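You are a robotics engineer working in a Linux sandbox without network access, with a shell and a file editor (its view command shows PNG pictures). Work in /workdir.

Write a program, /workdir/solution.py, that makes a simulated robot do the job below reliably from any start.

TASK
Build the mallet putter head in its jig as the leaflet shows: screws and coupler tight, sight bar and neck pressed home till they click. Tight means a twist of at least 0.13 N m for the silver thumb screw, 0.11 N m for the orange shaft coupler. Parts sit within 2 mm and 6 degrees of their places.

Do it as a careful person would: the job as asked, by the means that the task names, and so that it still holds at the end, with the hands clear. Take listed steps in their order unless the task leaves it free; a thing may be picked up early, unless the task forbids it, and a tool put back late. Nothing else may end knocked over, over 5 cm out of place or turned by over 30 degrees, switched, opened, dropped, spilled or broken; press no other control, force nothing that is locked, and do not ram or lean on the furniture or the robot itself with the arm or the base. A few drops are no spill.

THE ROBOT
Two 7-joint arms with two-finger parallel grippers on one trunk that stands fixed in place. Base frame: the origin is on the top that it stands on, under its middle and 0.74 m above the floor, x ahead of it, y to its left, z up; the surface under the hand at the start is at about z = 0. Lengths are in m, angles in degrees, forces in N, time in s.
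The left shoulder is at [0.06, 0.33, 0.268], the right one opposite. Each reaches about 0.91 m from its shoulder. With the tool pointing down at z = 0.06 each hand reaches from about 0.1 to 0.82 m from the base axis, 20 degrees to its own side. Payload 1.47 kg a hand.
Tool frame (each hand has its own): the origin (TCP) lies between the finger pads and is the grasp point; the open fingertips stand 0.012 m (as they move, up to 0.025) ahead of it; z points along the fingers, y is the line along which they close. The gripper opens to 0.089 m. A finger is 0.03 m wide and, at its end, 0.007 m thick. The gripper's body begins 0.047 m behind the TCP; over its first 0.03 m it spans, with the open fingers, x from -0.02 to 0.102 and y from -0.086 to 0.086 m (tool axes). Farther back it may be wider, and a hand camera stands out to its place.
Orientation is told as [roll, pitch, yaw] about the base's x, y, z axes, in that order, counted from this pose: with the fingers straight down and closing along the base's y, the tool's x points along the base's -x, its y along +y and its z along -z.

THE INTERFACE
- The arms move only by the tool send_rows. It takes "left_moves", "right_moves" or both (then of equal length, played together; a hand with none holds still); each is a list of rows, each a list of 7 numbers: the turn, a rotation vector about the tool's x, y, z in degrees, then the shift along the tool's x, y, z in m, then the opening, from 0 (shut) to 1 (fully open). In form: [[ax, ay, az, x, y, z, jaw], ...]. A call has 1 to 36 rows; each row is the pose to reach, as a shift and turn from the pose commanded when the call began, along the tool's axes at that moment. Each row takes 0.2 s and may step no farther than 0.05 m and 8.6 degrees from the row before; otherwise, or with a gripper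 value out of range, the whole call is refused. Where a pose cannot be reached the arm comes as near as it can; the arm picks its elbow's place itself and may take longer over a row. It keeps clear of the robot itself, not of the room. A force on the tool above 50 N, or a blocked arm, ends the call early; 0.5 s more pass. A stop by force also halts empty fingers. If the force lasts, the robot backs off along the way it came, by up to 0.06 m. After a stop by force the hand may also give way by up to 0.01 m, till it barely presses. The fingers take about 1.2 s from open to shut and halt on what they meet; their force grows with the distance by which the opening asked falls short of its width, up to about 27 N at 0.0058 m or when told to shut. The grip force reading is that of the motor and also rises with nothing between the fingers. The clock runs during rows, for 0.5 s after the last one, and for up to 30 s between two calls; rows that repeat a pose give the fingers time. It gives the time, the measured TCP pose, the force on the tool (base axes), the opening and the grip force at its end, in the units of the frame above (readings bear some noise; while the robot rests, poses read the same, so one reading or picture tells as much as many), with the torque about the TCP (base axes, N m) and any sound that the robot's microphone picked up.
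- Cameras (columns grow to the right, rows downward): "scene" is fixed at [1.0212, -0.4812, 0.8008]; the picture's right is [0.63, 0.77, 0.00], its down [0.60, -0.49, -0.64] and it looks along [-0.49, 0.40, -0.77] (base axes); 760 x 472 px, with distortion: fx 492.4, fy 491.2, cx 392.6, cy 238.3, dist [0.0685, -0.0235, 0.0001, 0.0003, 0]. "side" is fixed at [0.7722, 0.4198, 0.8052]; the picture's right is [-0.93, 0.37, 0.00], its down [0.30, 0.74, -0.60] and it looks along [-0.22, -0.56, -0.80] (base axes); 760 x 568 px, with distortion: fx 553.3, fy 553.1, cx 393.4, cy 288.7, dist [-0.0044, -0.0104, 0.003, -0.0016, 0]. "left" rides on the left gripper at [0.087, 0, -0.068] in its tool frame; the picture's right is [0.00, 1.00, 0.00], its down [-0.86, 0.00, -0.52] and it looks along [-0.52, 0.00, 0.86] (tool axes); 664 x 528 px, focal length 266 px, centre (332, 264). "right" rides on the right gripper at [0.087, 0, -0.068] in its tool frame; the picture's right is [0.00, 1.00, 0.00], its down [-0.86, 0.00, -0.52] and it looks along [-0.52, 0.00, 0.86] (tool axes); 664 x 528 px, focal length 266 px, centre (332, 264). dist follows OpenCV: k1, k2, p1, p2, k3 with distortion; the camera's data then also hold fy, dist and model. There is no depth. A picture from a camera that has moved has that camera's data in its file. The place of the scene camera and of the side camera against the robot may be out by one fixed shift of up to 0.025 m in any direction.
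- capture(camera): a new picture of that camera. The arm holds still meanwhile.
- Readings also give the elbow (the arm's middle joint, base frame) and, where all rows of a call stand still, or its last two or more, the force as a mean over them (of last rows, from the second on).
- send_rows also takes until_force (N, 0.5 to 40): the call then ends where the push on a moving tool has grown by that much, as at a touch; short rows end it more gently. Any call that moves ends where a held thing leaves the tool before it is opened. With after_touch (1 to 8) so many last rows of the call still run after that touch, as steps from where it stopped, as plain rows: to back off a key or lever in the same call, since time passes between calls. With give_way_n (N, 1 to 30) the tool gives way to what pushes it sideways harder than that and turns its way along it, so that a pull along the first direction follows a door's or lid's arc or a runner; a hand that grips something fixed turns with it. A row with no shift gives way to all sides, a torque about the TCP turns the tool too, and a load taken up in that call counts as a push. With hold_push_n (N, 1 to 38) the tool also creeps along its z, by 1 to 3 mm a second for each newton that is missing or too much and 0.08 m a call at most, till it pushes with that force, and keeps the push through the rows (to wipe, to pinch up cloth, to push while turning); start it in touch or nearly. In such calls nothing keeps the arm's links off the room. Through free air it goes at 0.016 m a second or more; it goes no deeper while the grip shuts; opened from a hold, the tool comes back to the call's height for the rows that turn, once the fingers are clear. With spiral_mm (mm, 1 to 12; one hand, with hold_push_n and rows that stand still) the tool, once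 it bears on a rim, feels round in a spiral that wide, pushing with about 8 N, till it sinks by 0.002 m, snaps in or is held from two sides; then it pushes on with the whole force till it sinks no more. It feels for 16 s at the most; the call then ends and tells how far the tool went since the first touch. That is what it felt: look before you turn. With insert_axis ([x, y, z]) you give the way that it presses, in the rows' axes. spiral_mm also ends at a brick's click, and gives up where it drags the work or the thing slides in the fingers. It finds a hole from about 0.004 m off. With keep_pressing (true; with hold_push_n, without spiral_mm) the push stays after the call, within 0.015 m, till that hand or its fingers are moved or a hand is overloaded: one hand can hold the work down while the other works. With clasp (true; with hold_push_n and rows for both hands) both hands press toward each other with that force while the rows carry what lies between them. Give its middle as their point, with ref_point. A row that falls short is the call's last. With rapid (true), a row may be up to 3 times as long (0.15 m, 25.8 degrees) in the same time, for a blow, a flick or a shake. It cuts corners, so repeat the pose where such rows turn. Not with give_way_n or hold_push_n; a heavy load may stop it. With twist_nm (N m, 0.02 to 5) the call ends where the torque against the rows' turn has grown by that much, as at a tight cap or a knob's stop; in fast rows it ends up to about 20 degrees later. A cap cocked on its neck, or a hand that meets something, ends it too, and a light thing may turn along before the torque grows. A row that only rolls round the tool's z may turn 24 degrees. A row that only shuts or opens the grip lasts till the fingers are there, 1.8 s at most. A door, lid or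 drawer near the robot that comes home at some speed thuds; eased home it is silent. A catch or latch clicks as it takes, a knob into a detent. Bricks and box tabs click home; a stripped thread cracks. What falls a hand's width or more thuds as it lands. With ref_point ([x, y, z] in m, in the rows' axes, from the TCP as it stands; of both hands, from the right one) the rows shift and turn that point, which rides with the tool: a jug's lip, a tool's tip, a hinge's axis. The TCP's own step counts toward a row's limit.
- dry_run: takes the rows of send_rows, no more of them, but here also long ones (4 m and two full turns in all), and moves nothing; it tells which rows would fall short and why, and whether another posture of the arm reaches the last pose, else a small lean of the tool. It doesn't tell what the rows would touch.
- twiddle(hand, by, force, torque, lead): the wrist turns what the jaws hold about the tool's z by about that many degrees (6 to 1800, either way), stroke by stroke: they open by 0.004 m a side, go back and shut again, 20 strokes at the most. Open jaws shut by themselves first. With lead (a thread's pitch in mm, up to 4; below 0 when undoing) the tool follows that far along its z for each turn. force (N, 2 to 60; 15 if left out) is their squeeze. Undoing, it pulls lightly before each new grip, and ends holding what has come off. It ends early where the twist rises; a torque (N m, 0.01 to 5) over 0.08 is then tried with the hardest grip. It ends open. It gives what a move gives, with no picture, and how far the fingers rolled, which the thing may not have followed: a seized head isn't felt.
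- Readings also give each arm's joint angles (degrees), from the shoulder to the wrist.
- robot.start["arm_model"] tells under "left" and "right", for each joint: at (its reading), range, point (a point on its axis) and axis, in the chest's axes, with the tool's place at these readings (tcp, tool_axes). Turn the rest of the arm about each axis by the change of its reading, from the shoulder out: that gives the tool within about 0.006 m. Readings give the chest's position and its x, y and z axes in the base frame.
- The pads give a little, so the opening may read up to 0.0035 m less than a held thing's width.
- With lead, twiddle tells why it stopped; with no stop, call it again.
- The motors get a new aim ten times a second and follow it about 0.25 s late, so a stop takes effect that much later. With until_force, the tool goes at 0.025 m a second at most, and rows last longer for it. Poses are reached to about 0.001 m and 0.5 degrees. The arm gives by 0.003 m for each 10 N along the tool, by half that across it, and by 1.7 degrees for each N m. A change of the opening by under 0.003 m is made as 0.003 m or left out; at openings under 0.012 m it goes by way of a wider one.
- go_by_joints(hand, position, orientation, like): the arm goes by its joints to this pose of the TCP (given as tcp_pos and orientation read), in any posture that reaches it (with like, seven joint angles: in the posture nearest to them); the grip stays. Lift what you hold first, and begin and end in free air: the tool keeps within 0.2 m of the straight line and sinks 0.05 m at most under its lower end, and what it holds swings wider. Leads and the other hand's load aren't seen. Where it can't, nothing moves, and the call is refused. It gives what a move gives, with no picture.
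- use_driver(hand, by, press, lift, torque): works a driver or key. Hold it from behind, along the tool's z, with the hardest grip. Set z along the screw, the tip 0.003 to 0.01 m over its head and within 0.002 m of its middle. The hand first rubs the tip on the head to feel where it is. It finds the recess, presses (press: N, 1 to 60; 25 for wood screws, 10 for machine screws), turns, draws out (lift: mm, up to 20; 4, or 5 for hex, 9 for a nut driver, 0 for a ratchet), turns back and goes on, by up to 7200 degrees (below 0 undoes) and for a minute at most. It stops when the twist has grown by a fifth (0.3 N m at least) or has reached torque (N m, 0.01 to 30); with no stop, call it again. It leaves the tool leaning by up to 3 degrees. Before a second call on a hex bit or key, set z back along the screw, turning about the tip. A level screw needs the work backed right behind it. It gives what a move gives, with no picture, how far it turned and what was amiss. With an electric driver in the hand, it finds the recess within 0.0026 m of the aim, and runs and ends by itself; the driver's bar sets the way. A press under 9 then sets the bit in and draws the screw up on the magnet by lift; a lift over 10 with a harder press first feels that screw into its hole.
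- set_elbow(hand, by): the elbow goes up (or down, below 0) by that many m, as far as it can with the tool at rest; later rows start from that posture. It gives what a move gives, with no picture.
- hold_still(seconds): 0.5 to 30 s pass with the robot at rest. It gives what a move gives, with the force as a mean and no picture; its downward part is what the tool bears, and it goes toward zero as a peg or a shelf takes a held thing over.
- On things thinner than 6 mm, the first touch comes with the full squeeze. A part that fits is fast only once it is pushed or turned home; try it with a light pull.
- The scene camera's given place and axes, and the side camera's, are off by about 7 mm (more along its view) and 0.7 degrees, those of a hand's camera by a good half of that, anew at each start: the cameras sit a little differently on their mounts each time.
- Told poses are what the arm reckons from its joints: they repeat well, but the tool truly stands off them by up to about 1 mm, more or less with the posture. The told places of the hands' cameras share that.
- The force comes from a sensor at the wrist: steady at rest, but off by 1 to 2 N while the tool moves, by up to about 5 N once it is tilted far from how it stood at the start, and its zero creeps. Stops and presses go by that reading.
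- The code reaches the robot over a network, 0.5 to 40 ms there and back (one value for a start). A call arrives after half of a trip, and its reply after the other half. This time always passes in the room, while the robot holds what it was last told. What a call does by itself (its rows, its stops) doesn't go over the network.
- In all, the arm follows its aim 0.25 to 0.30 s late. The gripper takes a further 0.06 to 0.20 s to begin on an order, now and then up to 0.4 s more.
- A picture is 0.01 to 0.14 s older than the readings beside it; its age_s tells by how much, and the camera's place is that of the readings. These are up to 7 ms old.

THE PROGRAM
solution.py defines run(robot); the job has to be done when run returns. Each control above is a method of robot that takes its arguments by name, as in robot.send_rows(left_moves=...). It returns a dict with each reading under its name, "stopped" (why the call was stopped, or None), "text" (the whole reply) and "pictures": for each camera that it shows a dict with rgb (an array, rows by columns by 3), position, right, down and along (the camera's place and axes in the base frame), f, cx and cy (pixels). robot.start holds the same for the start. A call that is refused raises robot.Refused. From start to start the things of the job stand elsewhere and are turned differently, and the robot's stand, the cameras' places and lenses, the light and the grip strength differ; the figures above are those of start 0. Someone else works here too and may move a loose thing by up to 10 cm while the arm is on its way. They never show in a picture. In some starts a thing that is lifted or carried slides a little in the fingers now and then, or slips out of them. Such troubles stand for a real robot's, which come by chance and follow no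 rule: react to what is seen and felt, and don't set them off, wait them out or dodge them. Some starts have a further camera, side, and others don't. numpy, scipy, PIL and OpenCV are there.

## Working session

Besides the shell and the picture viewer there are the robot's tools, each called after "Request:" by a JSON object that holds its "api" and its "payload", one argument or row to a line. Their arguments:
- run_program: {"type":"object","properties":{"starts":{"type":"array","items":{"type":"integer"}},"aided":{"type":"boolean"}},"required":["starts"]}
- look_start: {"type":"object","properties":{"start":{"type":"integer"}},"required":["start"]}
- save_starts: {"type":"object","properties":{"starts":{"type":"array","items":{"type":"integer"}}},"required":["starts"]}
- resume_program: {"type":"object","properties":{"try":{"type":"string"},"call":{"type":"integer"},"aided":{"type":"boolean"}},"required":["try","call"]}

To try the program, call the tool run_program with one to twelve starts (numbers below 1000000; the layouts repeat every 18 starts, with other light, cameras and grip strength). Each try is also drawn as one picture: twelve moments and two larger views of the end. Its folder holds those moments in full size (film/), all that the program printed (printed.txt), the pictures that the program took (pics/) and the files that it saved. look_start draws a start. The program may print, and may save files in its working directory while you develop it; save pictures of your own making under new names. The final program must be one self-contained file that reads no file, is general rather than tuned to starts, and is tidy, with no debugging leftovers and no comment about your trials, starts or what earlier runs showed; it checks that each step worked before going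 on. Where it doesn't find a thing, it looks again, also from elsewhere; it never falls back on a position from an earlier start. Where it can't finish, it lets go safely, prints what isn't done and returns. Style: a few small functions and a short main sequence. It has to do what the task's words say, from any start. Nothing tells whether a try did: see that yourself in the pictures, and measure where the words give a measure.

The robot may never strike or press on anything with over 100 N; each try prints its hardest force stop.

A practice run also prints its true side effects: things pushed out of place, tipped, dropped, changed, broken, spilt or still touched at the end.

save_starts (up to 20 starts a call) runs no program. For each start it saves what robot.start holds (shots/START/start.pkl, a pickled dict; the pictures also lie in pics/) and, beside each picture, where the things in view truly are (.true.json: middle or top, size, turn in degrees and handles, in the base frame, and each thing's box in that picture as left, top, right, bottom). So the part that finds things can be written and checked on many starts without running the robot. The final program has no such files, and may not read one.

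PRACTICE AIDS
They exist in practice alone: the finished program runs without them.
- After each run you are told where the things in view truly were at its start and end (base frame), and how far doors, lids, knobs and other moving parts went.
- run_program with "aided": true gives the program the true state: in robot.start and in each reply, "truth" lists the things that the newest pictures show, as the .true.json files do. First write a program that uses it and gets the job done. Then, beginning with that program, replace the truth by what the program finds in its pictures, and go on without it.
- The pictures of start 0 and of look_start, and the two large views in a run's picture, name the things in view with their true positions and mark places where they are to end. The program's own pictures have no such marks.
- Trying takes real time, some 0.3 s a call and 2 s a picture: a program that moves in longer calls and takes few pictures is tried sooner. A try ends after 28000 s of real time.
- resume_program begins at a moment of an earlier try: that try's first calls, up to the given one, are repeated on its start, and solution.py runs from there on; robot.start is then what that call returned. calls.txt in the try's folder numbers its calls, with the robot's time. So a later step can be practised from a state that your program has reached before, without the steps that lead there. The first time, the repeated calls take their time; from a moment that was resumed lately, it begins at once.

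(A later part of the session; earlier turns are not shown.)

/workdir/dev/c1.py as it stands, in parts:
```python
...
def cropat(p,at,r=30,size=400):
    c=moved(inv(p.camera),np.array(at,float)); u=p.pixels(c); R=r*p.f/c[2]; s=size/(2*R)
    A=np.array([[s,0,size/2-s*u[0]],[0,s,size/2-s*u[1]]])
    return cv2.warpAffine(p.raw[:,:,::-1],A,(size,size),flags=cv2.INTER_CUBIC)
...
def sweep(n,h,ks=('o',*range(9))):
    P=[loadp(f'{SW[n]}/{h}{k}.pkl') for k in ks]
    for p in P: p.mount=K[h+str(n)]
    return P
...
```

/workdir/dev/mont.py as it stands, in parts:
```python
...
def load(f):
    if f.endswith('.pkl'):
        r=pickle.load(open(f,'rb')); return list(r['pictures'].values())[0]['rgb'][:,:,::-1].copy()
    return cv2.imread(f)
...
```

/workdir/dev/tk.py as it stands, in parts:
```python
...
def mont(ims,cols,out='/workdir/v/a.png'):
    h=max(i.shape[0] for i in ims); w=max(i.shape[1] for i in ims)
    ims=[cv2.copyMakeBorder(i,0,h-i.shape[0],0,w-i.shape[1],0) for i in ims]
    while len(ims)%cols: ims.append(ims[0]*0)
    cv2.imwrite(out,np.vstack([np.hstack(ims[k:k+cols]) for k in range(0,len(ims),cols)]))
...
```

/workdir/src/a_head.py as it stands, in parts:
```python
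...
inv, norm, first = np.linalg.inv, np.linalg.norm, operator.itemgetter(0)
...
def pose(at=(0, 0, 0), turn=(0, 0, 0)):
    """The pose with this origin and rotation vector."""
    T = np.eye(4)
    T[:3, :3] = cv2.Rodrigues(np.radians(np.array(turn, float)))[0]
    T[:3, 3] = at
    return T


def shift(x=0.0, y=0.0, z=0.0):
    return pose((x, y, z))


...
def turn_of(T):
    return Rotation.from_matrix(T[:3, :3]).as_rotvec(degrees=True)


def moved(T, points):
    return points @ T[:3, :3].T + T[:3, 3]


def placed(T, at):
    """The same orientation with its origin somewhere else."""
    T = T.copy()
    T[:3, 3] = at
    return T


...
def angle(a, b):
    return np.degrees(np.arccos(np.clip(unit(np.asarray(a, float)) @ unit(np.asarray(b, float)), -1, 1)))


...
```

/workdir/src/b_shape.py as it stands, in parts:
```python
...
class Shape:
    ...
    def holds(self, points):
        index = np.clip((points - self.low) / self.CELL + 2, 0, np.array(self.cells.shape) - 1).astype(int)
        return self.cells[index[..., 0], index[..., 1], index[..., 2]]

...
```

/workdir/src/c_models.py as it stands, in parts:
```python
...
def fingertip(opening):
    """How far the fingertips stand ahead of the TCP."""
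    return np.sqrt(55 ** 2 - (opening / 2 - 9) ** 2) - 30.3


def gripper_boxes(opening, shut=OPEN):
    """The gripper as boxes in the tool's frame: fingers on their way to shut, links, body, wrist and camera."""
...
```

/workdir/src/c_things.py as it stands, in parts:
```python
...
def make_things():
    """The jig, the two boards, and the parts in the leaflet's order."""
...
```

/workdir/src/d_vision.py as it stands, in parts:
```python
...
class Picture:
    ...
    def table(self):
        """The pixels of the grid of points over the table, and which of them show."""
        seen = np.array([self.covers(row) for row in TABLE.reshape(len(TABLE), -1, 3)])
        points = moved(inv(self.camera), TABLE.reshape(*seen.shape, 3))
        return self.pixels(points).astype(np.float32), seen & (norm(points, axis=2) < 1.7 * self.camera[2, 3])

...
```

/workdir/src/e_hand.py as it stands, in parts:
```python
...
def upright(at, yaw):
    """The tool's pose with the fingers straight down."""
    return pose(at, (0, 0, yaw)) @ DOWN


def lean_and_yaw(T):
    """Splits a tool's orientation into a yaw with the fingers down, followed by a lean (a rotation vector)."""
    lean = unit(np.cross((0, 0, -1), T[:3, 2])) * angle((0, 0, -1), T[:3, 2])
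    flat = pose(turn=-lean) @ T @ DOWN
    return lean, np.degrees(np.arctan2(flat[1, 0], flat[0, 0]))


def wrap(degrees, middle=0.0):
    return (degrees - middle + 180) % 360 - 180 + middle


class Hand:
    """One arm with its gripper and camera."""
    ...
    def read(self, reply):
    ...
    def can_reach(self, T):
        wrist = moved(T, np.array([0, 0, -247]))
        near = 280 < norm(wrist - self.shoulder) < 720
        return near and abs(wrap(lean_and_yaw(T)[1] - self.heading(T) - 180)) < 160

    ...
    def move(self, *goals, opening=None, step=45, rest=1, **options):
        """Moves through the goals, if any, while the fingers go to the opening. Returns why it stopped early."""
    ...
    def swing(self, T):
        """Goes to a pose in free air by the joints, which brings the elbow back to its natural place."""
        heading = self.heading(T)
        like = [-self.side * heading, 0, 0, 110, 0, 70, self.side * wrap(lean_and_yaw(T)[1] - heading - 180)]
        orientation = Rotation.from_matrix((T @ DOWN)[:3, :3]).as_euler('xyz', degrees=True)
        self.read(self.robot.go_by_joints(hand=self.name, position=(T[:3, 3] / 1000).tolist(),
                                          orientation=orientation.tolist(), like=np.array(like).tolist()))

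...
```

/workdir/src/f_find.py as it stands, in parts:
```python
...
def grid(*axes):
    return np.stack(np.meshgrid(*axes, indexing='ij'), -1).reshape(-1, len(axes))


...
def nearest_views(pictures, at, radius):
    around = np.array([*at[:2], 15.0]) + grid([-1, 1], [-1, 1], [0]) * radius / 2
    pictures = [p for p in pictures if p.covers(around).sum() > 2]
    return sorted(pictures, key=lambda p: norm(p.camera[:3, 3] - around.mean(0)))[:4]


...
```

```bash
cd /workdir; cat src/f_find.py src/g_grip.py; cat dev/p1.py dev/par.sh dev/build.sh dev/m_survey.py; cat /tmp/a.txt /tmp/b.txt
```

```text
# -------------------------------------------------------------------------------------------------------- finding

def grid(*axes):
    return np.stack(np.meshgrid(*axes, indexing='ij'), -1).reshape(-1, len(axes))


def span(half, step):
    return np.arange(-(half // step), half // step + 1) * step


def nudged(T, centre, x):
    """The pose shifted by x[:3] and turned by x[3:] about a point of its own, along the base's axes."""
    turn = pose(turn=x[3:6]) @ T
    return placed(turn, moved(T, centre) + x[:3] - turn[:3, :3] @ centre)


def refine(shape, T, pictures, others=(), spread=(3, 3, 3, 8, 8, 8), reaches=(6, 4, 3, 2, 1.5)):
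    """The pose near T at which the shape fits the pictures best, and how well each of its edge samples is found."""
    views = [(p, inv(p.camera)) for p in pictures]
    x, found = adjust(lambda x: [(p, shape, C @ U, others) for U in [nudged(T, shape.centre, x)] for p, C in views],
                      spread, reaches)
    return nudged(T, shape.centre, x), np.concatenate(found)


def share(found):
    return found.sum() / (len(found) + 10)


def inside(things, points):
    return np.any([points[..., 2] < -1] + [k.shape.holds(moved(inv(k.T), points)) for k in things], 0)


def guesses(shape, rest, at, offsets, pictures, known):
    """The two best (score, pose) of a shape that rests in this way with its lowest point at an offset from at."""
    rest = placed(rest, -rest[:3, :3] @ shape.centre)
    height = -moved(rest, shape.corners)[:, 2].min()
    rest[2, 3] += height
    poses = np.array([pose(at, (0, 0, yaw)) @ rest for yaw in np.arange(0, 360, max(170 / shape.radius, 2))])
    scores = np.mean([p.match(shape, poses, offsets) for p in pictures], 0)
    scores[:, inside(known, offsets + at + (0, 0, 0.7 * height))] = 0
    best = scores.max(1)
    peaks = np.flatnonzero((best >= np.roll(best, 1)) & (best >= np.roll(best, -1)))
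    return [(best[k], pose(offsets[scores[k].argmax()]) @ poses[k]) for k in peaks[np.argsort(-best[peaks])][:2]]


def nearest_views(pictures, at, radius):
    around = np.array([*at[:2], 15.0]) + grid([-1, 1], [-1, 1], [0]) * radius / 2
    pictures = [p for p in pictures if p.covers(around).sum() > 2]
    return sorted(pictures, key=lambda p: norm(p.camera[:3, 3] - around.mean(0)))[:4]


def plausible(thing, T, pictures, known):
    """About 1 if the thing at this pose has its colour in the pictures and is not sunk into anything, else less."""
    inner = moved(T, thing.shape.skin[::len(thing.shape.skin) // 100 + 1] * 0.7 + thing.shape.centre * 0.3)
    colours = [sample(p.rgb, p.pixels(moved(inv(p.camera), inner))[None]) for p in pictures]
    sunk = inside(known, inner).mean()
    return 1.2 * np.mean([p.likeness(thing.colour, c) for p, c in zip(pictures, colours)]) ** 0.4 * (1 - sunk)


def locate(thing, places, pictures, known, tries):
    """The best (score, pose) of a thing that lies near one of the places, on the table or on the known things."""
    shape, others = thing.shape, [(k.shape, k.T) for k in known]
    ground, reach = np.vstack([np.zeros(3)] + [k.skin for k in known]), 8 if shape.radius < 20 else 12
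    starts, fits = [], [(0, None)]
    for at in places:
        views = nearest_views(pictures, at, shape.radius)
        top = ground[norm(ground[:, :2] - at[:2], axis=1) < 15, 2].max(initial=0) if thing.holds else 0
        offsets = grid(span(reach, 2), span(reach, 2), np.arange(0, min(top, 36) + 3, 4.5))
        for rest in thing.rests if len(views) > 1 else ():
            starts += [(score * plausible(thing, T, views, known), T, views)
                       for score, T in guesses(shape, rest, (*at[:2], 0), offsets, views, known)]
    for s0, T, views in sorted(starts, key=first, reverse=True)[:tries]:
        T, found = refine(shape, T, views, others, reaches=(6, 6, 4, 4, 3, 2, 1.5))
        edges = found.sum() / (0.7 * len(found) + 0.1 * len(views) * (~shape.smooth).sum())
        fits.append((edges * plausible(thing, T, views, known), T))
        LOG.append((s0, edges, plausible(thing, T, views, known), 0, T))
    return max(fits, key=first)


LOG = []


def spots(thing, pictures, known, board):
    """The likeliest places of a thing: with its colour and unexplained edges in all pictures, and near its board."""
    votes = views = 0
    for p in pictures:
        vote = p.likeness(thing.colour, p.rgb)
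        if norm(thing.colour[0][:2]) < 0.2:
            vote *= cv2.GaussianBlur(cv2.subtract(p.edge_maps.max(0), 20), (0, 0), 1.5) / 100
        pixels, seen = p.table
        votes, views = votes + seen * np.log(sample(cv2.GaussianBlur(vote, (0, 0), 3), pixels) + 0.05), views + seen
    votes = np.exp((votes - 3) / (views + 1)).reshape(TABLE.shape[:3]) - 0.05
    votes[inside(known, TABLE)] = 0
    votes = cv2.GaussianBlur(votes.max(2), (0, 0), thing.shape.radius / 14, borderType=cv2.BORDER_CONSTANT)
    places = TABLE[:, :, 0]
    if board:
        votes /= 1 + (norm(np.maximum(abs(moved(inv(board.T), places)) - board.shape.high, 0), axis=2) / 60) ** 3
    while votes.max() > 0.003:
        at = places.reshape(-1, 3)[votes.argmax(), :2]
        votes[norm(places[..., :2] - at, axis=2) < 18] = 0
        yield at


def find(thing, pictures, known, board=None):
    """The best (score, pose) of a thing anywhere in the pictures."""
    places, best = spots(thing, pictures, known, board), (0, None)
    for count in (3, 5, 8, 12, 12):
        if best[0] < 0.5:
            best = max(best, locate(thing, itertools.islice(places, count), pictures, known, 6), key=first)
    if best[0]:
        best = max(best, locate(thing, [moved(best[1], thing.shape.centre)], pictures, known, 12), key=first)
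    return best


def calibrate_by_fingers(picture):
    """The camera's true place on its hand, from the open fingers in one of its pictures."""
    picture.grippers, grippers = (), picture.grippers
    best = []
    for depth in span(16, 4):
        T = picture.tool @ pose(depth * MOUNT[:3, 2]) @ spin(x=90)
        offsets = grid(span(14, 1), span(14, 1), [0]) @ picture.camera[:3, :3].T
        scores = picture.match(FINGERS, T[None], offsets)[0]
        best.append((scores.max(), pose(offsets[scores.argmax()]) @ T))
    fits = [refine(FINGERS, T, [picture], spread=(3, 3, 3, 0.3, 0.3, 0.3))
            for _, T in sorted(best, key=lambda b: -b[0])[:3]]
    T, found = max(fits, key=lambda fit: share(fit[1]))
    picture.grippers = grippers
    return spin(x=90) @ inv(T) @ picture.camera, share(found)



# ------------------------------------------------------------------------------------------------ choosing a grip

Grip = collections.namedtuple('Grip', 'cost symmetry tool width opening final')
CORNERS = grid([0, 1], [0, 1], [0, 1])


def gap(boxes, tool, points):
    """How near the points come to the boxes of a gripper."""
    local = moved(inv(tool), points)[:, None]
    off = np.maximum(np.maximum(boxes[:, 0] - local, local - boxes[:, 1]), 0)
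    return np.sqrt(np.einsum('ijk,ijk->ij', off, off).min(initial=1e4))


def lowest(boxes, tool):
    return moved(tool, boxes[:, CORNERS, [0, 1, 2]])[..., 2].min()


def room(boxes, tool, points):
    """How near a gripper comes to the points and to the table."""
    low = lowest(boxes, tool)
    return min(low + 0.5, gap(boxes, tool, points[points[:, 2] > low - 4]))


def surroundings(things, at):
    """The points of the things that a gripper at this place might touch."""
    points = np.vstack([np.zeros((0, 3))] + [thing.skin for thing in things])
    return points[norm(points[:, :2] - at[:2], axis=1) < 40 + 2 * points[:, 2]]


@functools.cache
def gripper_points(opening):
    return np.vstack([grid(*(np.linspace(a, b, 9) for a, b in zip(*box))) for box in gripper_boxes(opening)])


def grips(part, down, holds):
    """Ways to take a part with the fingers along about this direction of its own frame, the best first."""
    found = []
    for symmetry, (axis, width, point) in itertools.product(part.symmetries, holds):
        way, side = down @ symmetry[:3, :3], np.cross(axis, (0, 0, -1))
        steepest = np.degrees(np.arctan2(way @ side, -way[2]))
        square = round(steepest / 90) * 90
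        for tilt in {square, *(square + 6 * round((steepest - square) / 6 + k) for k in (-4, -2, -1, 0, 1, 2, 4))}:
            z = pose(turn=axis * tilt)[:3, :3] @ (0, 0, -1)
            lean, final = angle(z, way), point == part.holds[0][2] and abs(tilt) < 30
            for flip, aside, depth, play in grid((1, -1), (0, 6, -6, 11.5, -11.5), (4.5, 3, 1.5), (8, 5)) if lean < 32 else ():
                tool = np.eye(4)
                tool[:3, :3] = np.c_[np.cross(axis * flip, z), axis * flip, z]
                tool[:3, 3] = point + tool[:3, :3] @ (aside, 0, depth - fingertip(width))
                cost = (lean / 15) ** 2 + ((tilt - square) / 8) ** 2 + (aside / 7) ** 2 + (4.5 - depth) ** 2 / 3
                found.append(Grip(cost + (8 - play) / 3, symmetry, tool, width, max(width + play, 12.5), final))
    return sorted(found, key=first)


def awkward(hand, tool):
    """A cost for an arm's pose; the camera is to keep away from the leaflet behind the work."""
    return (abs(wrap(lean_and_yaw(tool)[1] - 180)) / 110) ** 4 if hand.can_reach(tool) else np.inf


def fits(part, grip):
    """Whether the fingers close on the hold and on nothing else of the part."""
    skin = moved(inv(grip.tool), part.shape.skin)
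    return gap(gripper_boxes(grip.width), AS_IS, skin[abs(skin[:, 1]) > grip.width / 2 + 0.3]) > 0.8


def second_grip(part, grip):
    """The grip with which the other hand can take over a part to put it in, or None."""
    giver, best = gripper_boxes(grip.width + 8, grip.width), None
    for way in ((0, 0, -1), (0, 0, 1)):
        for taker in upright_grips(part, way):
            between = inv(grip.tool) @ taker.symmetry @ taker.tool
            if best and taker.cost > best.cost:
                break
            if abs(between[1, 1]) > 0.99 or abs(between[1, 1]) < 0.01:
                space = gap(giver, inv(between), gripper_points(taker.opening))
                cost = taker.cost + 3 * max(3 - space, 0) + 2 * between[2, 0] + 20 * max(between[2, 2], 0) ** 2
                if space > 1.2 and (not best or cost < best.cost):
                    best = taker._replace(cost=cost)
    return best


@functools.cache
def upright_grips(part, way):
    square = lambda grip: abs(grip.symmetry[0, 0]) > 0.99
    return [g for g in grips(part, np.array(way), part.holds[:1]) if g.final and square(g) and fits(part, g)]


def choose_grip(hand, part, things):
    """The best grip on a part where it lies, and the other hand's grip if the part has to be turned over."""
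    points, best = surroundings(things, part.centre), (np.inf, None, None)
    for grip in grips(part, -part.T[2, :3], part.holds):
        if grip.cost > best[0]:
            break
        tool = part.T @ grip.symmetry @ grip.tool
        cost = grip.cost + awkward(hand, tool)
        if cost >= best[0]:
            continue
        space = room(gripper_boxes(grip.opening, grip.width), tool, points)
        cost += 2 * max(3 - space, 0) ** 2
        if space > 0.9 and cost < best[0] and fits(part, grip):
            second = None if grip.final else second_grip(part, grip)
            cost += 0 if grip.final else second.cost + 2 if second else 30
            best = min(best, (cost, grip, second), key=first)
    return best
exec(open('/workdir/dev/c1.py').read())
import time
class FakeRobot: start=pickle.load(open('shots/0/start.pkl','rb'))
H={'l':Hand(FakeRobot,'left'),'r':Hand(FakeRobot,'right')}
NM={'insert':'face insert','screw':'thumb screw','bar':'sight bar'}
def load_found(n):
    th=make_things()
    for name,h,T,s in pickle.load(open(f'dev/found{n}.pkl','rb')):
        for t in th:
            if t.name==NM.get(name,name) and t.T is None: t.T=T; t.h=h; break
    return th
def desc(part,g,T=None):
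    c=[p for a,w,p in part.holds if w==g.width]; L=inv(g.tool); q=min((moved(L,np.array(p,float)) for p in c),key=lambda q:abs(q[0])+abs(q[2]-20)*.99)
    s=f"w{g.width:g}+{g.opening-g.width:g} tilt{angle(g.tool[:3,2],(0,0,-1)):.0f} px{q[0]:.0f} d{fingertip(g.width)-q[2]:.1f}"
    if T is not None: l,y=lean_and_yaw(T@g.symmetry@g.tool); s+=f" lean{norm(l):.0f} yaw{y%360:.0f}"
    return s
if __name__=='__main__':
  for n in map(int,sys.argv[1:]):
    th=load_found(n); print('==',n)
    for part in th[3:]:
        t0=time.time(); others=[t for t in th if t is not part and t.T is not None]
        c,g,g2=choose_grip(H[part.h],part,others)
        if c>1.5 or time.time()-t0>2: print(f"{part.name:12s} tilt {angle(part.T[:3,2],(0,0,1)):3.0f} cost {c:.1f} {time.time()-t0:.1f}s",desc(part,g,part.T) if g else None,'->',desc(part,g2) if g2 else '')
        part.T=None
#!/bin/bash
# par.sh script "args1" "args2"
export OMP_NUM_THREADS=1 OPENBLAS_NUM_THREADS=1; cd /workdir
python3 $1 $2 > /tmp/a.txt 2>&1 & python3 $1 $3 > /tmp/b.txt 2>&1; wait; cat /tmp/a.txt /tmp/b.txt
#!/bin/bash
# usage: build.sh main.py
cd /workdir; cat src/[a-y]_*.py "$@" > solution.py
import pickle,time
def run(robot):
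    t0=time.time()
    L,R=Hand(robot,'left'),Hand(robot,'right'); L.other,R.other=R,L
    def snap(h,name):
        r=robot.capture(camera=h.name); r['state']={k:v for k,v in h.reply.items() if k not in('pictures','truth')}; r['truth']=r.get('truth')
        pickle.dump(r,open(name+'.pkl','wb'))
    jy=[t for t in robot.start['truth'] if t['name']=='mallet head']
    jy=jy[0]['centre'][1]*1000 if jy else -60
    for h in (L,R):
        h.move(placed(h.T,(max(h.T[0,3],450),h.T[1,3],max(h.T[2,3],330))))
        h.swing(upright((500,h.side*330,300),180+90*h.side))
    for h in (L,R):
        yaw=180+90*h.side
        h.move(upright((520,h.side*60,300),yaw)); snap(h,h.name[0]+'o')
        for k in range(9):
            h.move(upright((470+150*(k%2),jy+h.side*(-70+60*k),130),yaw)); snap(h,h.name[0]+str(k))
            if 0:
                T=h.T; h.read(robot.hold_still(seconds=0.5)); print((h.T-T)[:3,3],h.joints)
        h.move(upright((500,h.side*400,300),yaw))
    print('real',time.time()-t0,h.reply['t'])
```

```bash
cd /workdir; cat dev/tk.py dev/c1.py dev/d1.py dev/g5.py
```

```text
# dev toolkit: loads src/*.py into one namespace
import glob,pickle,sys
for _f in sorted(glob.glob('/workdir/src/[a-y]_*.py')): exec(compile(open(_f).read(),_f,'exec'))
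def rpyT(o,p): 
    T=np.eye(4); T[:3,:3]=Rotation.from_euler('xyz',o,degrees=True).as_matrix(); T=T@DOWN; T[:3,3]=np.array(p)*1e3; return T
M0=placed(spin(y=-31.15)@spin(z=90),(87,0,-68))
def camT(c):
    C=np.eye(4); U,_,Vt=np.linalg.svd(np.c_[c['right'],c['down'],c['along']]); C[:3,:3]=U@Vt; C[:3,3]=np.array(c['position'])*1e3; return C
def loadp(f,mode='tool'):
    r=pickle.load(open(f,'rb')); h=list(r['pictures'])[0]; c=r['pictures'][h]
    C=camT(c); tool=C@inv(M0); told=tool
    if 'state' in r:
        s=r['state']; told=rpyT(s[h+'_orientation'],s[h+'_tcp_pos'])
        if mode=='tool': tool=told
    g=[(tool,gripper_boxes(88.7))] if 'gripper_boxes' in globals() else []
    p=Picture(c,tool,M0.copy(),g); p.raw=c['rgb']; p.told=told; p.toldcam=C; p.state=r.get('state'); p.name=f; return p
def draw(p,items,scale=3,crop=None,pad=25):
    img=cv2.resize(p.raw[:,:,::-1],None,fx=scale,fy=scale,interpolation=cv2.INTER_CUBIC); allp=[]
    for it in items:
        shape,T=it[:2]
        idx,px,n=p.outline(shape,inv(p.camera)@T,it[2] if len(it)>2 else ()); allp.append(px)
        for u in (px+.5)*scale-.5: cv2.circle(img,tuple(np.int32(np.round(u*16))),12,(255,0,255),-1,cv2.LINE_AA,4)
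    if crop:
        c=(p.pixels(moved(inv(p.camera)@items[0][1],items[0][0].centre))*scale).astype(int); r=int(crop*scale)
        img=cv2.getRectSubPix(img,(2*r,2*r),(float(c[0]),float(c[1])))
    return img
def ortho(p,T,x0,x1,y0,y1,s):
    X,Y=np.meshgrid(np.arange(x0,x1,s),np.arange(y0,y1,s),indexing='ij'); P=moved(T,np.dstack([X,Y,X*0]))
    uv=p.pixels(moved(inv(p.camera),P)).astype(np.float32)
    im=cv2.remap(p.raw[:,:,::-1].copy(),uv[...,0],uv[...,1],cv2.INTER_CUBIC).astype(np.float32)
    im[~p.covers(P.reshape(-1,3)).reshape(X.shape)]=np.nan
    return im
def gridimg(im,x0,y0,s,g=5):
    im=np.ascontiguousarray(np.nan_to_num(im).clip(0,255).astype(np.uint8)); ov=im.copy()
    for x in np.arange(np.ceil(x0/g)*g,x0+im.shape[0]*s,g):
        r=int(round((x-x0)/s)); ov[min(r,im.shape[0]-1)]=(0,0,255); cv2.putText(im,f'{x:g}',(0,r),0,.4,(0,160,0),1)
    for y in np.arange(np.ceil(y0/g)*g,y0+im.shape[1]*s,g):
        c=int(round((y-y0)/s)); ov[:,min(c,im.shape[1]-1)]=(0,0,255); cv2.putText(im,f'{y:g}',(c,12),0,.4,(0,160,0),1)
    return cv2.addWeighted(im,.75,ov,.25,0)
def mont(ims,cols,out='/workdir/v/a.png'):
    h=max(i.shape[0] for i in ims); w=max(i.shape[1] for i in ims)
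    ims=[cv2.copyMakeBorder(i,0,h-i.shape[0],0,w-i.shape[1],0) for i in ims]
    while len(ims)%cols: ims.append(ims[0]*0)
    cv2.imwrite(out,np.vstack([np.hstack(ims[k:k+cols]) for k in range(0,len(ims),cols)]))
np.set_printoptions(precision=2,suppress=True,linewidth=160)
def fitdims(build,dims,views,spread=(3,3,3,2,2,2),reaches=(5,4,3,2,1.5,1.5,1.5),groups=None,dspread=1.5,others=None):
    """views: list of (picture, T). groups: pose index per view (shared correction). Returns dims, poses."""
    names=list(dims); d0=np.array([dims[n] for n in names],float); d=d0.copy()
    groups=list(range(len(views))) if groups is None else groups; G=max(groups)+1
    X=np.zeros((G,6)); spread=np.array(spread,float)
    for reach in reaches:
        S=build(**dict(zip(names,d))); key=lambda s:np.c_[s.points,5*s.along,3*s.face1,3*s.face2]
        D=[]
        for k in range(len(d)):
            S2=build(**dict(zip(names,d+np.eye(len(d))[k]*.1))); dist,j=cKDTree(key(S2)).query(key(S)); e=S2.points[j]-S.points
            e-=S.along*(e*S.along).sum(1,keepdims=True); e[norm(e,axis=1)>.25]=0; e[norm(e,axis=1)<.02]=0; D.append(e/.1)
        Js,ms,ws=[],[],[]
        for n,((p,T),g) in enumerate(zip(views,groups)):
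            f=lambda x:inv(p.camera)@T@pose(x[:3],x[3:]); A=f(X[g])
            idx,px,nn=p.outline(S,A,others[n] if others else ())
            if not len(idx): continue
            m,w=p.nearest_edges(px,nn,reach); J=np.zeros((len(idx),len(d)+6*G))
            for k in range(len(d)): J[:,k]=((p.pixels(moved(A,S.points[idx]+.01*D[k][idx]))-px)*nn).sum(1)*100
            for k in range(6): J[:,len(d)+6*g+k]=((p.pixels(moved(f(X[g]+np.eye(6)[k]*.01),S.points[idx]))-px)*nn).sum(1)*100
            Js.append(J); ms.append(m); ws.append(w)
        J,m,c=np.vstack(Js),np.concatenate(ms),np.concatenate(ws); sp=np.r_[np.full(len(d),dspread),np.tile(spread,G)]; x=np.r_[d-d0,X.ravel()]; st=0*x
        for sc in (1,.5,.3,.3):
            w=c/(1+((m-J@st)/(sc*reach))**2)**2/reach**2
            H=J.T*w@J+np.diag(sp**-2); st=np.linalg.solve(H,J.T*w@m-x/sp**2)
        d=d+st[:len(d)]; X=X+st[len(d):].reshape(G,6)
    sd=np.sqrt(np.diag(inv(H)))
    print('found',(c*np.exp(-((m-J@st)/.9)**2)).mean().round(3),' '.join(f'{n}={v:.2f}({s:.2f})' for n,v,s in zip(names,d,sd)))
    return dict(zip(names,d)),[T@pose(X[g,:3],X[g,3:]) for (p,T),g in zip(views,groups)],X
exec(open('/workdir/dev/tk.py').read())
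K=pickle.load(open('dev/mounts.pkl','rb'))
def L0(name):
    p=loadp(f'runs/003_start0/{name}.pkl'); h='l' if name[:3] in('scr','cou','bar','nec','fer') or name[0]=='l' else 'r'
    p.mount=K[h+'0']; return p
def cropat(p,at,r=30,size=400):
    c=moved(inv(p.camera),np.array(at,float)); u=p.pixels(c); R=r*p.f/c[2]; s=size/(2*R)
    A=np.array([[s,0,size/2-s*u[0]],[0,s,size/2-s*u[1]]])
    return cv2.warpAffine(p.raw[:,:,::-1],A,(size,size),flags=cv2.INTER_CUBIC)
import json
@functools.cache
def truth(n):
    seen={}
    for f in glob.glob(f'shots/{n%18}/pics/*true.json'):
        for t in json.load(open(f))['things']: seen[(t['name'],tuple(t.get('centre',t.get('top'))))]=t
    out=list(seen.values())
    for f in glob.glob(f'runs/00[56]_start{n}/[lr]?.pkl'):
        for t in pickle.load(open(f,'rb')).get('truth') or []:
            if not any(u['name']==t['name'] and norm(ctr(u)-ctr(t))<8 for u in out): out.append(t)
    return out
def tr(n,word): return [t for t in truth(n) if word in t['name']]
def ctr(t): return np.array(t['centre'])*1e3
SW={int(d.split('start')[1]):d for d in glob.glob('runs/00[56]_*')}
def sweep(n,h,ks=('o',*range(9))):
    P=[loadp(f'{SW[n]}/{h}{k}.pkl') for k in ks]
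    for p in P: p.mount=K[h+str(n)]
    return P
def L2(name):
    p=loadp(f'runs/004_start2/{name}.pkl'); p.mount=K[list(pickle.load(open(p.name,'rb'))['pictures'])[0][0]+'2']; return p
exec(open('/workdir/dev/c1.py').read())
import time
WORD={'jig':'mallet head','neck':'gray','blue weight':'blue','gold weight':'gold'}
SIDE={'r':['jig','weight board','crown','blue weight','blue weight','gold weight','gold weight','damper','insert'],'l':['jig','neck board','neck','coupler','ferrule','bar','screw','screw']}
for n in map(int,sys.argv[1:]):
  t0=time.time(); out=[]; res=[]
  for h in 'rl':
    P=sweep(n,h,('o',2,3,4,5,6,7,8)); w=P[0].table_colour()
    for p in P: p.white=w
    things=make_things(); known=[]
    for name in SIDE[h]:
        th=[t for t in things if t.name==name and t.T is None][0]; LOG.clear()
        s,th.T=find(th,P[1:] if th.holds else P,known,known[1] if len(known)>1 else None)
        if th.T is None: out.append(name+' NONE <<<<'); th.T=0; continue
        known.append(th); res.append((name,h,th.T,s))
        for p in P: p.explain(th)
        off=[-3,0,5] if name=='jig' else 0
        def err(T):
            c=moved(T,th.shape.centre)+off; t=min(tr(n,WORD.get(name,name)),key=lambda t:norm(ctr(t)-c)); return t,norm(ctr(t)-c)
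        t,e=err(th.T); tl=angle(th.T[:3,2],(0,0,1))
        dt=abs(tl-t['tilt']); dt=min(dt,abs(180-tl-t['tilt'])) if name.split()[-1] in('weight','ferrule','insert','damper','coupler') else dt
        dy=wrap(np.degrees(np.arctan2(th.T[1,0],th.T[0,0]))+90-t['yaw']) if name in('jig','weight board','neck board','crown','neck') else 0
        f=max([l[1]*l[2] for l in LOG if err(l[4])[1]>25],default=0)
        bad=e>3.9 or dt>9 or abs(dy)>6
        if bad or s<.55 or f>.35: out.append(f"{name[:6]} {s:.2f}/{f:.2f} {e:.0f}mm {dt:.0f}d"+(' <<<<' if bad else ''))
  print(n,f'{time.time()-t0:.0f}s',' | '.join(out),flush=True)
  pickle.dump(res,open(f'dev/found{n}.pkl','wb'))
exec(open('/workdir/dev/tk.py').read())
import time,json,os
K=pickle.load(open('dev/mounts.pkl','rb'))
for k,f in (('l2','runs/004_start2/jl1.pkl'),('r2','runs/004_start2/jr0.pkl'),('r0','runs/002_start0/j0.pkl')):
    t=time.time(); M,s=calibrate_by_fingers(loadp(f)); D=inv(K[k])@M; print(k,M[:3,3]-K[k][:3,3],turn_of(D),round(s,2),round(time.time()-t,2))
K['l0']=calibrate_by_fingers(loadp('runs/003_start0/coup160.pkl'))[0]
for d in sorted(glob.glob('runs/00[56]_*')):
    n=int(d.split('start')[1])
    for h in 'lr':
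        P=[loadp(f'{d}/{h}{k}.pkl') for k in ('o',0,1,2,3)]
        M,s=calibrate_by_fingers(P[0]); M1=M
        tr=[t for f in glob.glob(f'shots/{n}/pics/*true.json') for t in json.load(open(f))['things'] if t['name']=='mallet head'][0]['centre']
        T0=shift(tr[0]*1e3+3,tr[1]*1e3,0); F=[loadp(f'{d}/{h}{k}.pkl') for k in ('o',7,8)]
        for p in F: p.grippers=(); p.mount=M
        for p in P: p.mount=M
        def sights(x):
            m=inv(M@pose(x[:3],x[3:6])); T=T0@pose(x[6:9],(0,0,x[9]))
            return [(p,JIG,m@inv(p.tool)@T,()) for p in P]+[(p,FINGERS,m@spin(x=90),()) for p in F]
        x,f=adjust(sights,[1,1,1,.3,.3,.3,3,3,2,1])
        M=M@pose(x[:3],x[3:6]); K[h+str(n)]=M; K['jig'+h+str(n)]=T0@pose(x[6:9],(0,0,x[9]))
        print(n,h,round(s,2),M[:3,3]-MOUNT[:3,3],turn_of(inv(MOUNT)@M),'change',x[:6],'jig',x[6:],np.array([a.mean() for a in f]))
pickle.dump(K,open('dev/mounts.pkl','wb'))
```

View /workdir/start0/pics/000_scene.png

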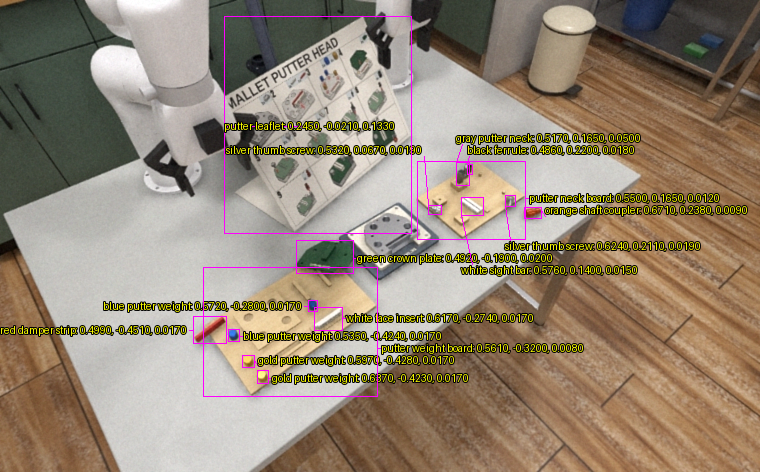

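```bash
cd /workdir; cat > src/g_grip.py <<'E'


# ------------------------------------------------------------------------------------------------ choosing a grip

# A grip's tool is the tool's pose in the part's frame; with a final grip the part can be put into its place.
Grip = collections.namedtuple('Grip', 'cost tool width opening final')
CORNERS = grid([0, 1], [0, 1], [0, 1])
BOX_EDGES = np.array([p for p in grid(*[np.linspace(0, 1, 9)] * 3) if (p % 1 == 0).sum() > 1])


def gap(boxes, tool, points):
    """How near the points come to the boxes of a gripper."""
    local = moved(inv(tool), points)[:, None]
    off = np.maximum(np.maximum(boxes[:, 0] - local, local - boxes[:, 1]), 0)
    return np.sqrt(np.einsum('ijk,ijk->ij', off, off).min(initial=1e4))


def edge_points(boxes):
    return (boxes[:, :1] + BOX_EDGES * (boxes[:, 1:] - boxes[:, :1])).reshape(-1, 3)


def lowest(boxes, tool):
    return moved(tool, boxes[:, CORNERS, [0, 1, 2]])[..., 2].min()


def room(boxes, tool, points):
    """How near a gripper comes to the points and to the table."""
    low = lowest(boxes, tool)
    return min(low + 0.5, gap(boxes, tool, points[points[:, 2] > low - 4])) if low > 0 else 0


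def surroundings(things, at):
    """The points of the things that a gripper at this place might touch."""
    points = np.vstack([np.zeros((0, 3))] + [thing.skin for thing in things])
    return points[norm(points[:, :2] - at[:2], axis=1) < 40 + 2 * points[:, 2]]


def awkward(hand, tool):
    """A cost for an arm's pose; the camera is to keep away from the leaflet behind the work."""
    return (abs(wrap(lean_and_yaw(tool)[1] - 180)) / 110) ** 4 if hand.can_reach(tool) else np.inf


@functools.cache
def grips(part, hold, tilt):
    """The grips on one of a part's holds with the fingers tilted by so much from the part's own 'down'."""
    axis, width, point = part.holds[hold]
    z, found = pose(turn=axis * tilt)[:3, :3] @ (0, 0, -1), []
    for flip, aside, depth in grid((1, -1), (0, 6, -6, 11.5, -11.5), (4.5, 3, 1.5)):
        tool = np.eye(4)
        tool[:3, :3] = np.c_[np.cross(axis * flip, z), axis * flip, z]
        tool[:3, 3] = point + tool[:3, :3] @ (aside, 0, depth - fingertip(width))
        skin = moved(inv(tool), part.shape.skin)
        if gap(gripper_boxes(width), AS_IS, skin[abs(skin[:, 1]) > width / 2 + 0.3]) > 0.8:
            cost = (((tilt + 45) % 90 - 45) / 8) ** 2 + (aside / 7) ** 2 + (4.5 - depth) ** 2 / 3
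            found += [Grip(cost + (8 - play) / 3, tool, width, max(width + play, 12.5), hold == 0 and abs(tilt) < 30)
                      for play in (8, 5)]
    return sorted(found, key=first)


def options(part):
    """(cost, the part's pose up to its symmetry, grip) for all grips from about above, the best first."""
    found = []
    for symmetry, (hold, (axis, _, _)) in itertools.product(part.symmetries, enumerate(part.holds)):
        T = part.T @ symmetry
        steepest = np.degrees(np.arctan2(-T[2, :3] @ np.cross(axis, (0, 0, -1)), T[2, 2]))
        for tilt in range(-174, 181, 6):
            lean = np.degrees(np.arccos(np.cos(np.radians(tilt - steepest)) * norm(np.cross(T[2, :3], axis)) * 0.9999))
            if lean < 32 and (tilt % 12 == 0 or tilt % 90 < 7 or tilt % 90 > 83):
                found += [(grip.cost + (lean / 15) ** 2 + 3 * (not grip.final), T, grip) for grip in grips(part, hold, tilt)]
    return sorted(found, key=first)


@functools.cache
def second_grip(part, tool, width):
    """The cost of passing a part on, and the other hand's final grip, if there is one."""
    best, tool, giver = (30, None), np.reshape(tool, (4, 4)), gripper_boxes(width + 8, width)
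    for symmetry, grip in itertools.product([s for s in part.symmetries if abs(s[0, 0]) > 0.99], grips(part, 0, 0)):
        between = inv(tool) @ symmetry @ grip.tool
        cost = grip.cost + 1 + between[2, 0] + 30 * max(between[2, 2], 0)
        if cost < best[0] and grip.opening > grip.width + 7:
            taker = gripper_boxes(grip.opening, grip.width)
            space = min(gap(giver, inv(between), edge_points(taker)), gap(taker, between, edge_points(giver)))
            if space > 0.9:
                best = min(best, (cost + 2 * max(3 - space, 0), (symmetry, grip)), key=first)
    return best


def choose_grip(hand, part, things):
    """The best (cost, part's pose, grip, other hand's grip if it has to be turned over) for a part where it lies."""
    points, best = surroundings(things, part.centre), (np.inf, None, None, None)
    for cost, T, grip in options(part):
        if cost > best[0]:
            break
        passing, second = (0, None) if grip.final else second_grip(part, tuple(grip.tool.flat), grip.width)
        cost += passing + awkward(hand, T @ grip.tool)
        if cost < best[0]:
            space = room(gripper_boxes(grip.opening, grip.width), T @ grip.tool, points)
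            if space > 0.9:
                best = min(best, (cost + 2 * max(3 - space, 0) ** 2, T, grip, second), key=first)
    return best
E
cat > dev/p1.py <<'E'
exec(open('/workdir/dev/c1.py').read())
import time
class FakeRobot: start=pickle.load(open('shots/0/start.pkl','rb'))
H={'l':Hand(FakeRobot,'left'),'r':Hand(FakeRobot,'right')}
NM={'insert':'face insert','screw':'thumb screw','bar':'sight bar'}
TH=make_things()
def load_found(n):
    th=TH
    for t in th: t.T=None
    for name,h,T,s in pickle.load(open(f'dev/found{n}.pkl','rb')):
        for t in th:
            if t.name==NM.get(name,name) and t.T is None: t.T=T; t.h=h; break
    return th
def desc(part,g,T=None):
    c=[p for a,w,p in part.holds if w==g.width]; L=inv(g.tool); q=min((moved(L,np.array(p,float)) for p in c),key=lambda q:min(abs(abs(q[0])-a) for a in (0,6,11.5))+min(abs(fingertip(g.width)-q[2]-d) for d in (4.5,3,1.5)))
    s=f"w{g.width:g}+{g.opening-g.width:g} tilt{angle(g.tool[:3,2],(0,0,-1)):.0f} z{moved(g.tool,q)[2]:.0f} px{q[0]:.0f} d{fingertip(g.width)-q[2]:.1f}"
    if T is not None: l,y=lean_and_yaw(T@g.tool); s+=f" lean{norm(l):.0f} yaw{y%360:.0f}"
    return s
if __name__=='__main__':
  for n in map(int,sys.argv[1:]):
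    th=load_found(n); print('==',n,flush=True)
    for part in th[3:]:
        t0=time.time(); others=[t for t in th if t is not part and t.T is not None]
        c,T,g,g2=choose_grip(H[part.h],part,others)
        if c>1.5 or time.time()-t0>2: print(f"{part.name:12s} tilt {angle(part.T[:3,2],(0,0,1)):3.0f} cost {c:.1f} {time.time()-t0:.1f}s",desc(part,g,T) if g else None,'->',desc(part,g2[1]) if g2 else '',flush=True)
        part.T=None
E
timeout 300 dev/par.sh dev/p1.py "3 4" "12 14" || cat /tmp/a.txt /tmp/b.txt; pkill -f dev/p1.py
```

```text
== 3
thumb screw  tilt  97 cost 8.7 8.1s w9.6+8 tilt90 z12 px12 d4.5 lean7 yaw133 -> w19.4+8 tilt0 z22 px0 d3.0
thumb screw  tilt  95 cost 6.8 5.7s w9.6+8 tilt90 z12 px-12 d4.5 lean5 yaw102 -> w19.4+8 tilt0 z22 px0 d3.0
sight bar    tilt 179 cost 6.7 3.4s w50+8 tilt180 z6 px-0 d3.0 lean1 yaw98 -> w18+8 tilt0 z8 px0 d4.5
coupler      tilt  92 cost 9.3 8.3s w14.2+5 tilt90 z9 px12 d4.5 lean2 yaw206 -> w19+8 tilt0 z22 px0 d4.5
== 4
blue weight  tilt   2 cost 2.7 0.8s w16+8 tilt0 z13 px-12 d4.5 lean2 yaw187 -> 
thumb screw  tilt  64 cost 36.1 11.5s w19.4+8 tilt84 z22 px-6 d4.5 lean20 yaw158 -> 
thumb screw  tilt  67 cost 41.7 15.1s w19.4+8 tilt84 z22 px12 d1.5 lean22 yaw124 -> 
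sight bar    tilt   2 cost 1.9 0.1s w18+8 tilt0 z8 px0 d3.0 lean2 yaw170 -> 
coupler      tilt  90 cost 30.0 12.9s w14.2+5 tilt72 z9 px-11 d1.5 lean22 yaw195 -> w19+8 tilt0 z22 px6 d3.0
== 12
damper       tilt  89 cost inf 14.1s None -> 
blue weight  tilt  92 cost 8.5 27.5s w16+8 tilt90 z13 px12 d4.5 lean2 yaw180 -> w16+8 tilt0 z13 px0 d3.0
gold weight  tilt  90 cost 6.5 18.8s w16+8 tilt90 z13 px-12 d4.5 lean1 yaw179 -> w16+8 tilt0 z13 px0 d3.0
thumb screw  tilt  97 cost 14.6 15.1s w9.6+5 tilt90 z12 px-12 d1.5 lean30 yaw141 -> w19.4+8 tilt0 z22 px0 d3.0
thumb screw  tilt  95 cost 7.6 7.6s w9.6+5 tilt90 z12 px-12 d4.5 lean5 yaw237 -> w19.4+8 tilt0 z22 px0 d3.0
ferrule      tilt  91 cost 6.5 17.2s w14.6+8 tilt90 z14 px-12 d4.5 lean1 yaw182 -> w14.6+8 tilt0 z14 px0 d3.0
coupler      tilt  87 cost 18.2 13.5s w14.2+8 tilt84 z9 px12 d1.5 lean15 yaw191 -> w19+8 tilt0 z22 px0 d4.5
== 14
face insert  tilt  20 cost 1.7 0.0s w8+8 tilt6 z13 px-0 d4.5 lean15 yaw117 -> 
blue weight  tilt  94 cost 8.5 27.2s w16+8 tilt90 z13 px12 d4.5 lean4 yaw177 -> w16+8 tilt0 z13 px0 d3.0
thumb screw  tilt  62 cost 37.3 8.6s w19.4+8 tilt84 z22 px6 d3.0 lean22 yaw120 -> 
thumb screw  tilt  96 cost 12.1 5.6s w9.6+8 tilt90 z12 px-12 d3.0 lean30 yaw188 -> w19.4+8 tilt0 z22 px0 d3.0
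coupler      tilt  90 cost 6.9 0.1s w14.2+8 tilt90 z9 px-12 d3.0 lean1 yaw124 -> w19+8 tilt0 z22 px0 d4.5
```

```bash
cd /workdir; cat > dev/t.py <<'E'
exec(open('/workdir/dev/p1.py').read().split("if __name__")[0])
ims=[]
for n,name,k in ((12,'damper',0),(12,'thumb screw',0),(12,'coupler',0),(4,'coupler',0),(4,'thumb screw',0),(4,'thumb screw',1),(14,'thumb screw',0),(14,'thumb screw',1)):
    th=load_found(n); t=[t for t in th if t.name==name][k]
    P=nearest_views(sweep(n,t.h),t.centre,20)
    ims.append(cropat(P[0],t.centre,45,330)); print(n,name,t.centre,t.skin[:,2].min())
mont(ims,4)
E
timeout 200 python3 dev/t.py
```

```text
12 damper [ 466.18 -375.43    1.75] -0.6725981654389233
12 thumb screw [506.81 320.88  18.77] 7.959309968707014
12 coupler [484.84 141.92   9.08] -0.19542733277957325
4 coupler [524.64 326.15  17.63] 8.346144408996931
4 thumb screw [574.41 497.89   6.18] -0.9473932715685878
4 thumb screw [566.6  238.04   6.58] 0.1267043703517201
14 thumb screw [649.18 348.51   5.58] -1.9659915793339304
14 thumb screw [601.98 112.03  18.85] 8.255711214381419
```

View /workdir/v/a.png

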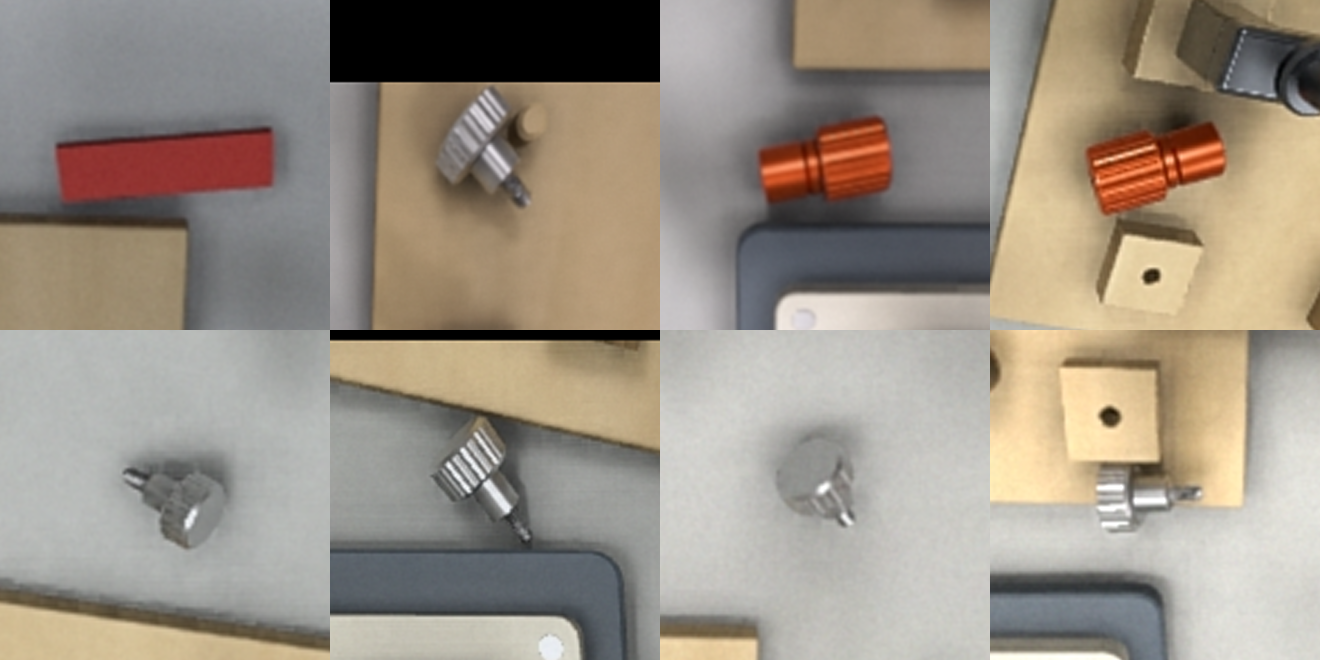

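```bash
cd /workdir; cat > dev/m_t1.py <<'E'
import pickle,time
np.set_printoptions(precision=1,suppress=True,linewidth=160)
def run(robot):
    L,R=Hand(robot,'left'),Hand(robot,'right'); L.other,R.other=R,L
    for h in (L,R):
        h.move(placed(h.T,(max(h.T[0,3],450),h.T[1,3],max(h.T[2,3],330))))
        h.swing(upright((500,h.side*330,300),180+90*h.side))
    def go(h,T,tag,**k):
        s=h.move(T,**k); D=inv(T)@h.T
        print(tag,h.name[0],'err',D[:3,3],turn_of(D),'F',h.force,'J',np.array(h.joints),'t',h.reply['t'],s)
    P=np.array([510,0,170.]); tip=fingertip(16)
    G=pose(P,(-45,0,0))@upright((0,0,0),270)@shift(11.5,0,4.5-tip)
    go(L,G,'giver',opening=16)
    print(L.reply['text'])
    K=pose(P,(45,0,0))@upright((0,0,0),90)@shift(0,0,-tip-4)   # fingertip level with the giver's finger edge
    go(R,K@shift(z=-50),'pre',opening=24)
    robot.capture(camera='right'); robot.capture(camera='left')
    for d in (-15,-6,-3,-1.5,0,1.5):
        go(R,K@shift(z=d),f'd{d}',until_force=4)
        if R.reply['stopped']: print(R.reply['text']); break
    robot.capture(camera='right'); robot.capture(camera='left');robot.capture(camera='scene')
    go(R,K@shift(z=-60),'back')
    P=np.array([510,0,220.])
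    G=pose(P,(-90,0,0))@upright((0,0,0),90)@shift(0,0,4.5-tip)
    K=pose(P,(90,0,0))@upright((0,0,0),180)@shift(0,0,4.5-tip)
    go(R,upright((500,-250,250),90),'away')
    go(L,upright((500,150,250),90),'turn')
    go(L,G,'giver180',opening=50)
    go(R,K@shift(z=-70),'pre180',opening=26)
    go(R,K@shift(z=-2),'in180',until_force=4)
    robot.capture(camera='right'); robot.capture(camera='left');robot.capture(camera='scene')
    go(R,K@shift(z=-70),'out180')
    go(R,upright((500,-250,250),90),'away')
    go(L,upright((500,250,250),270),'away')
E
dev/build.sh dev/m_t1.py
```

```text
(no output)
```

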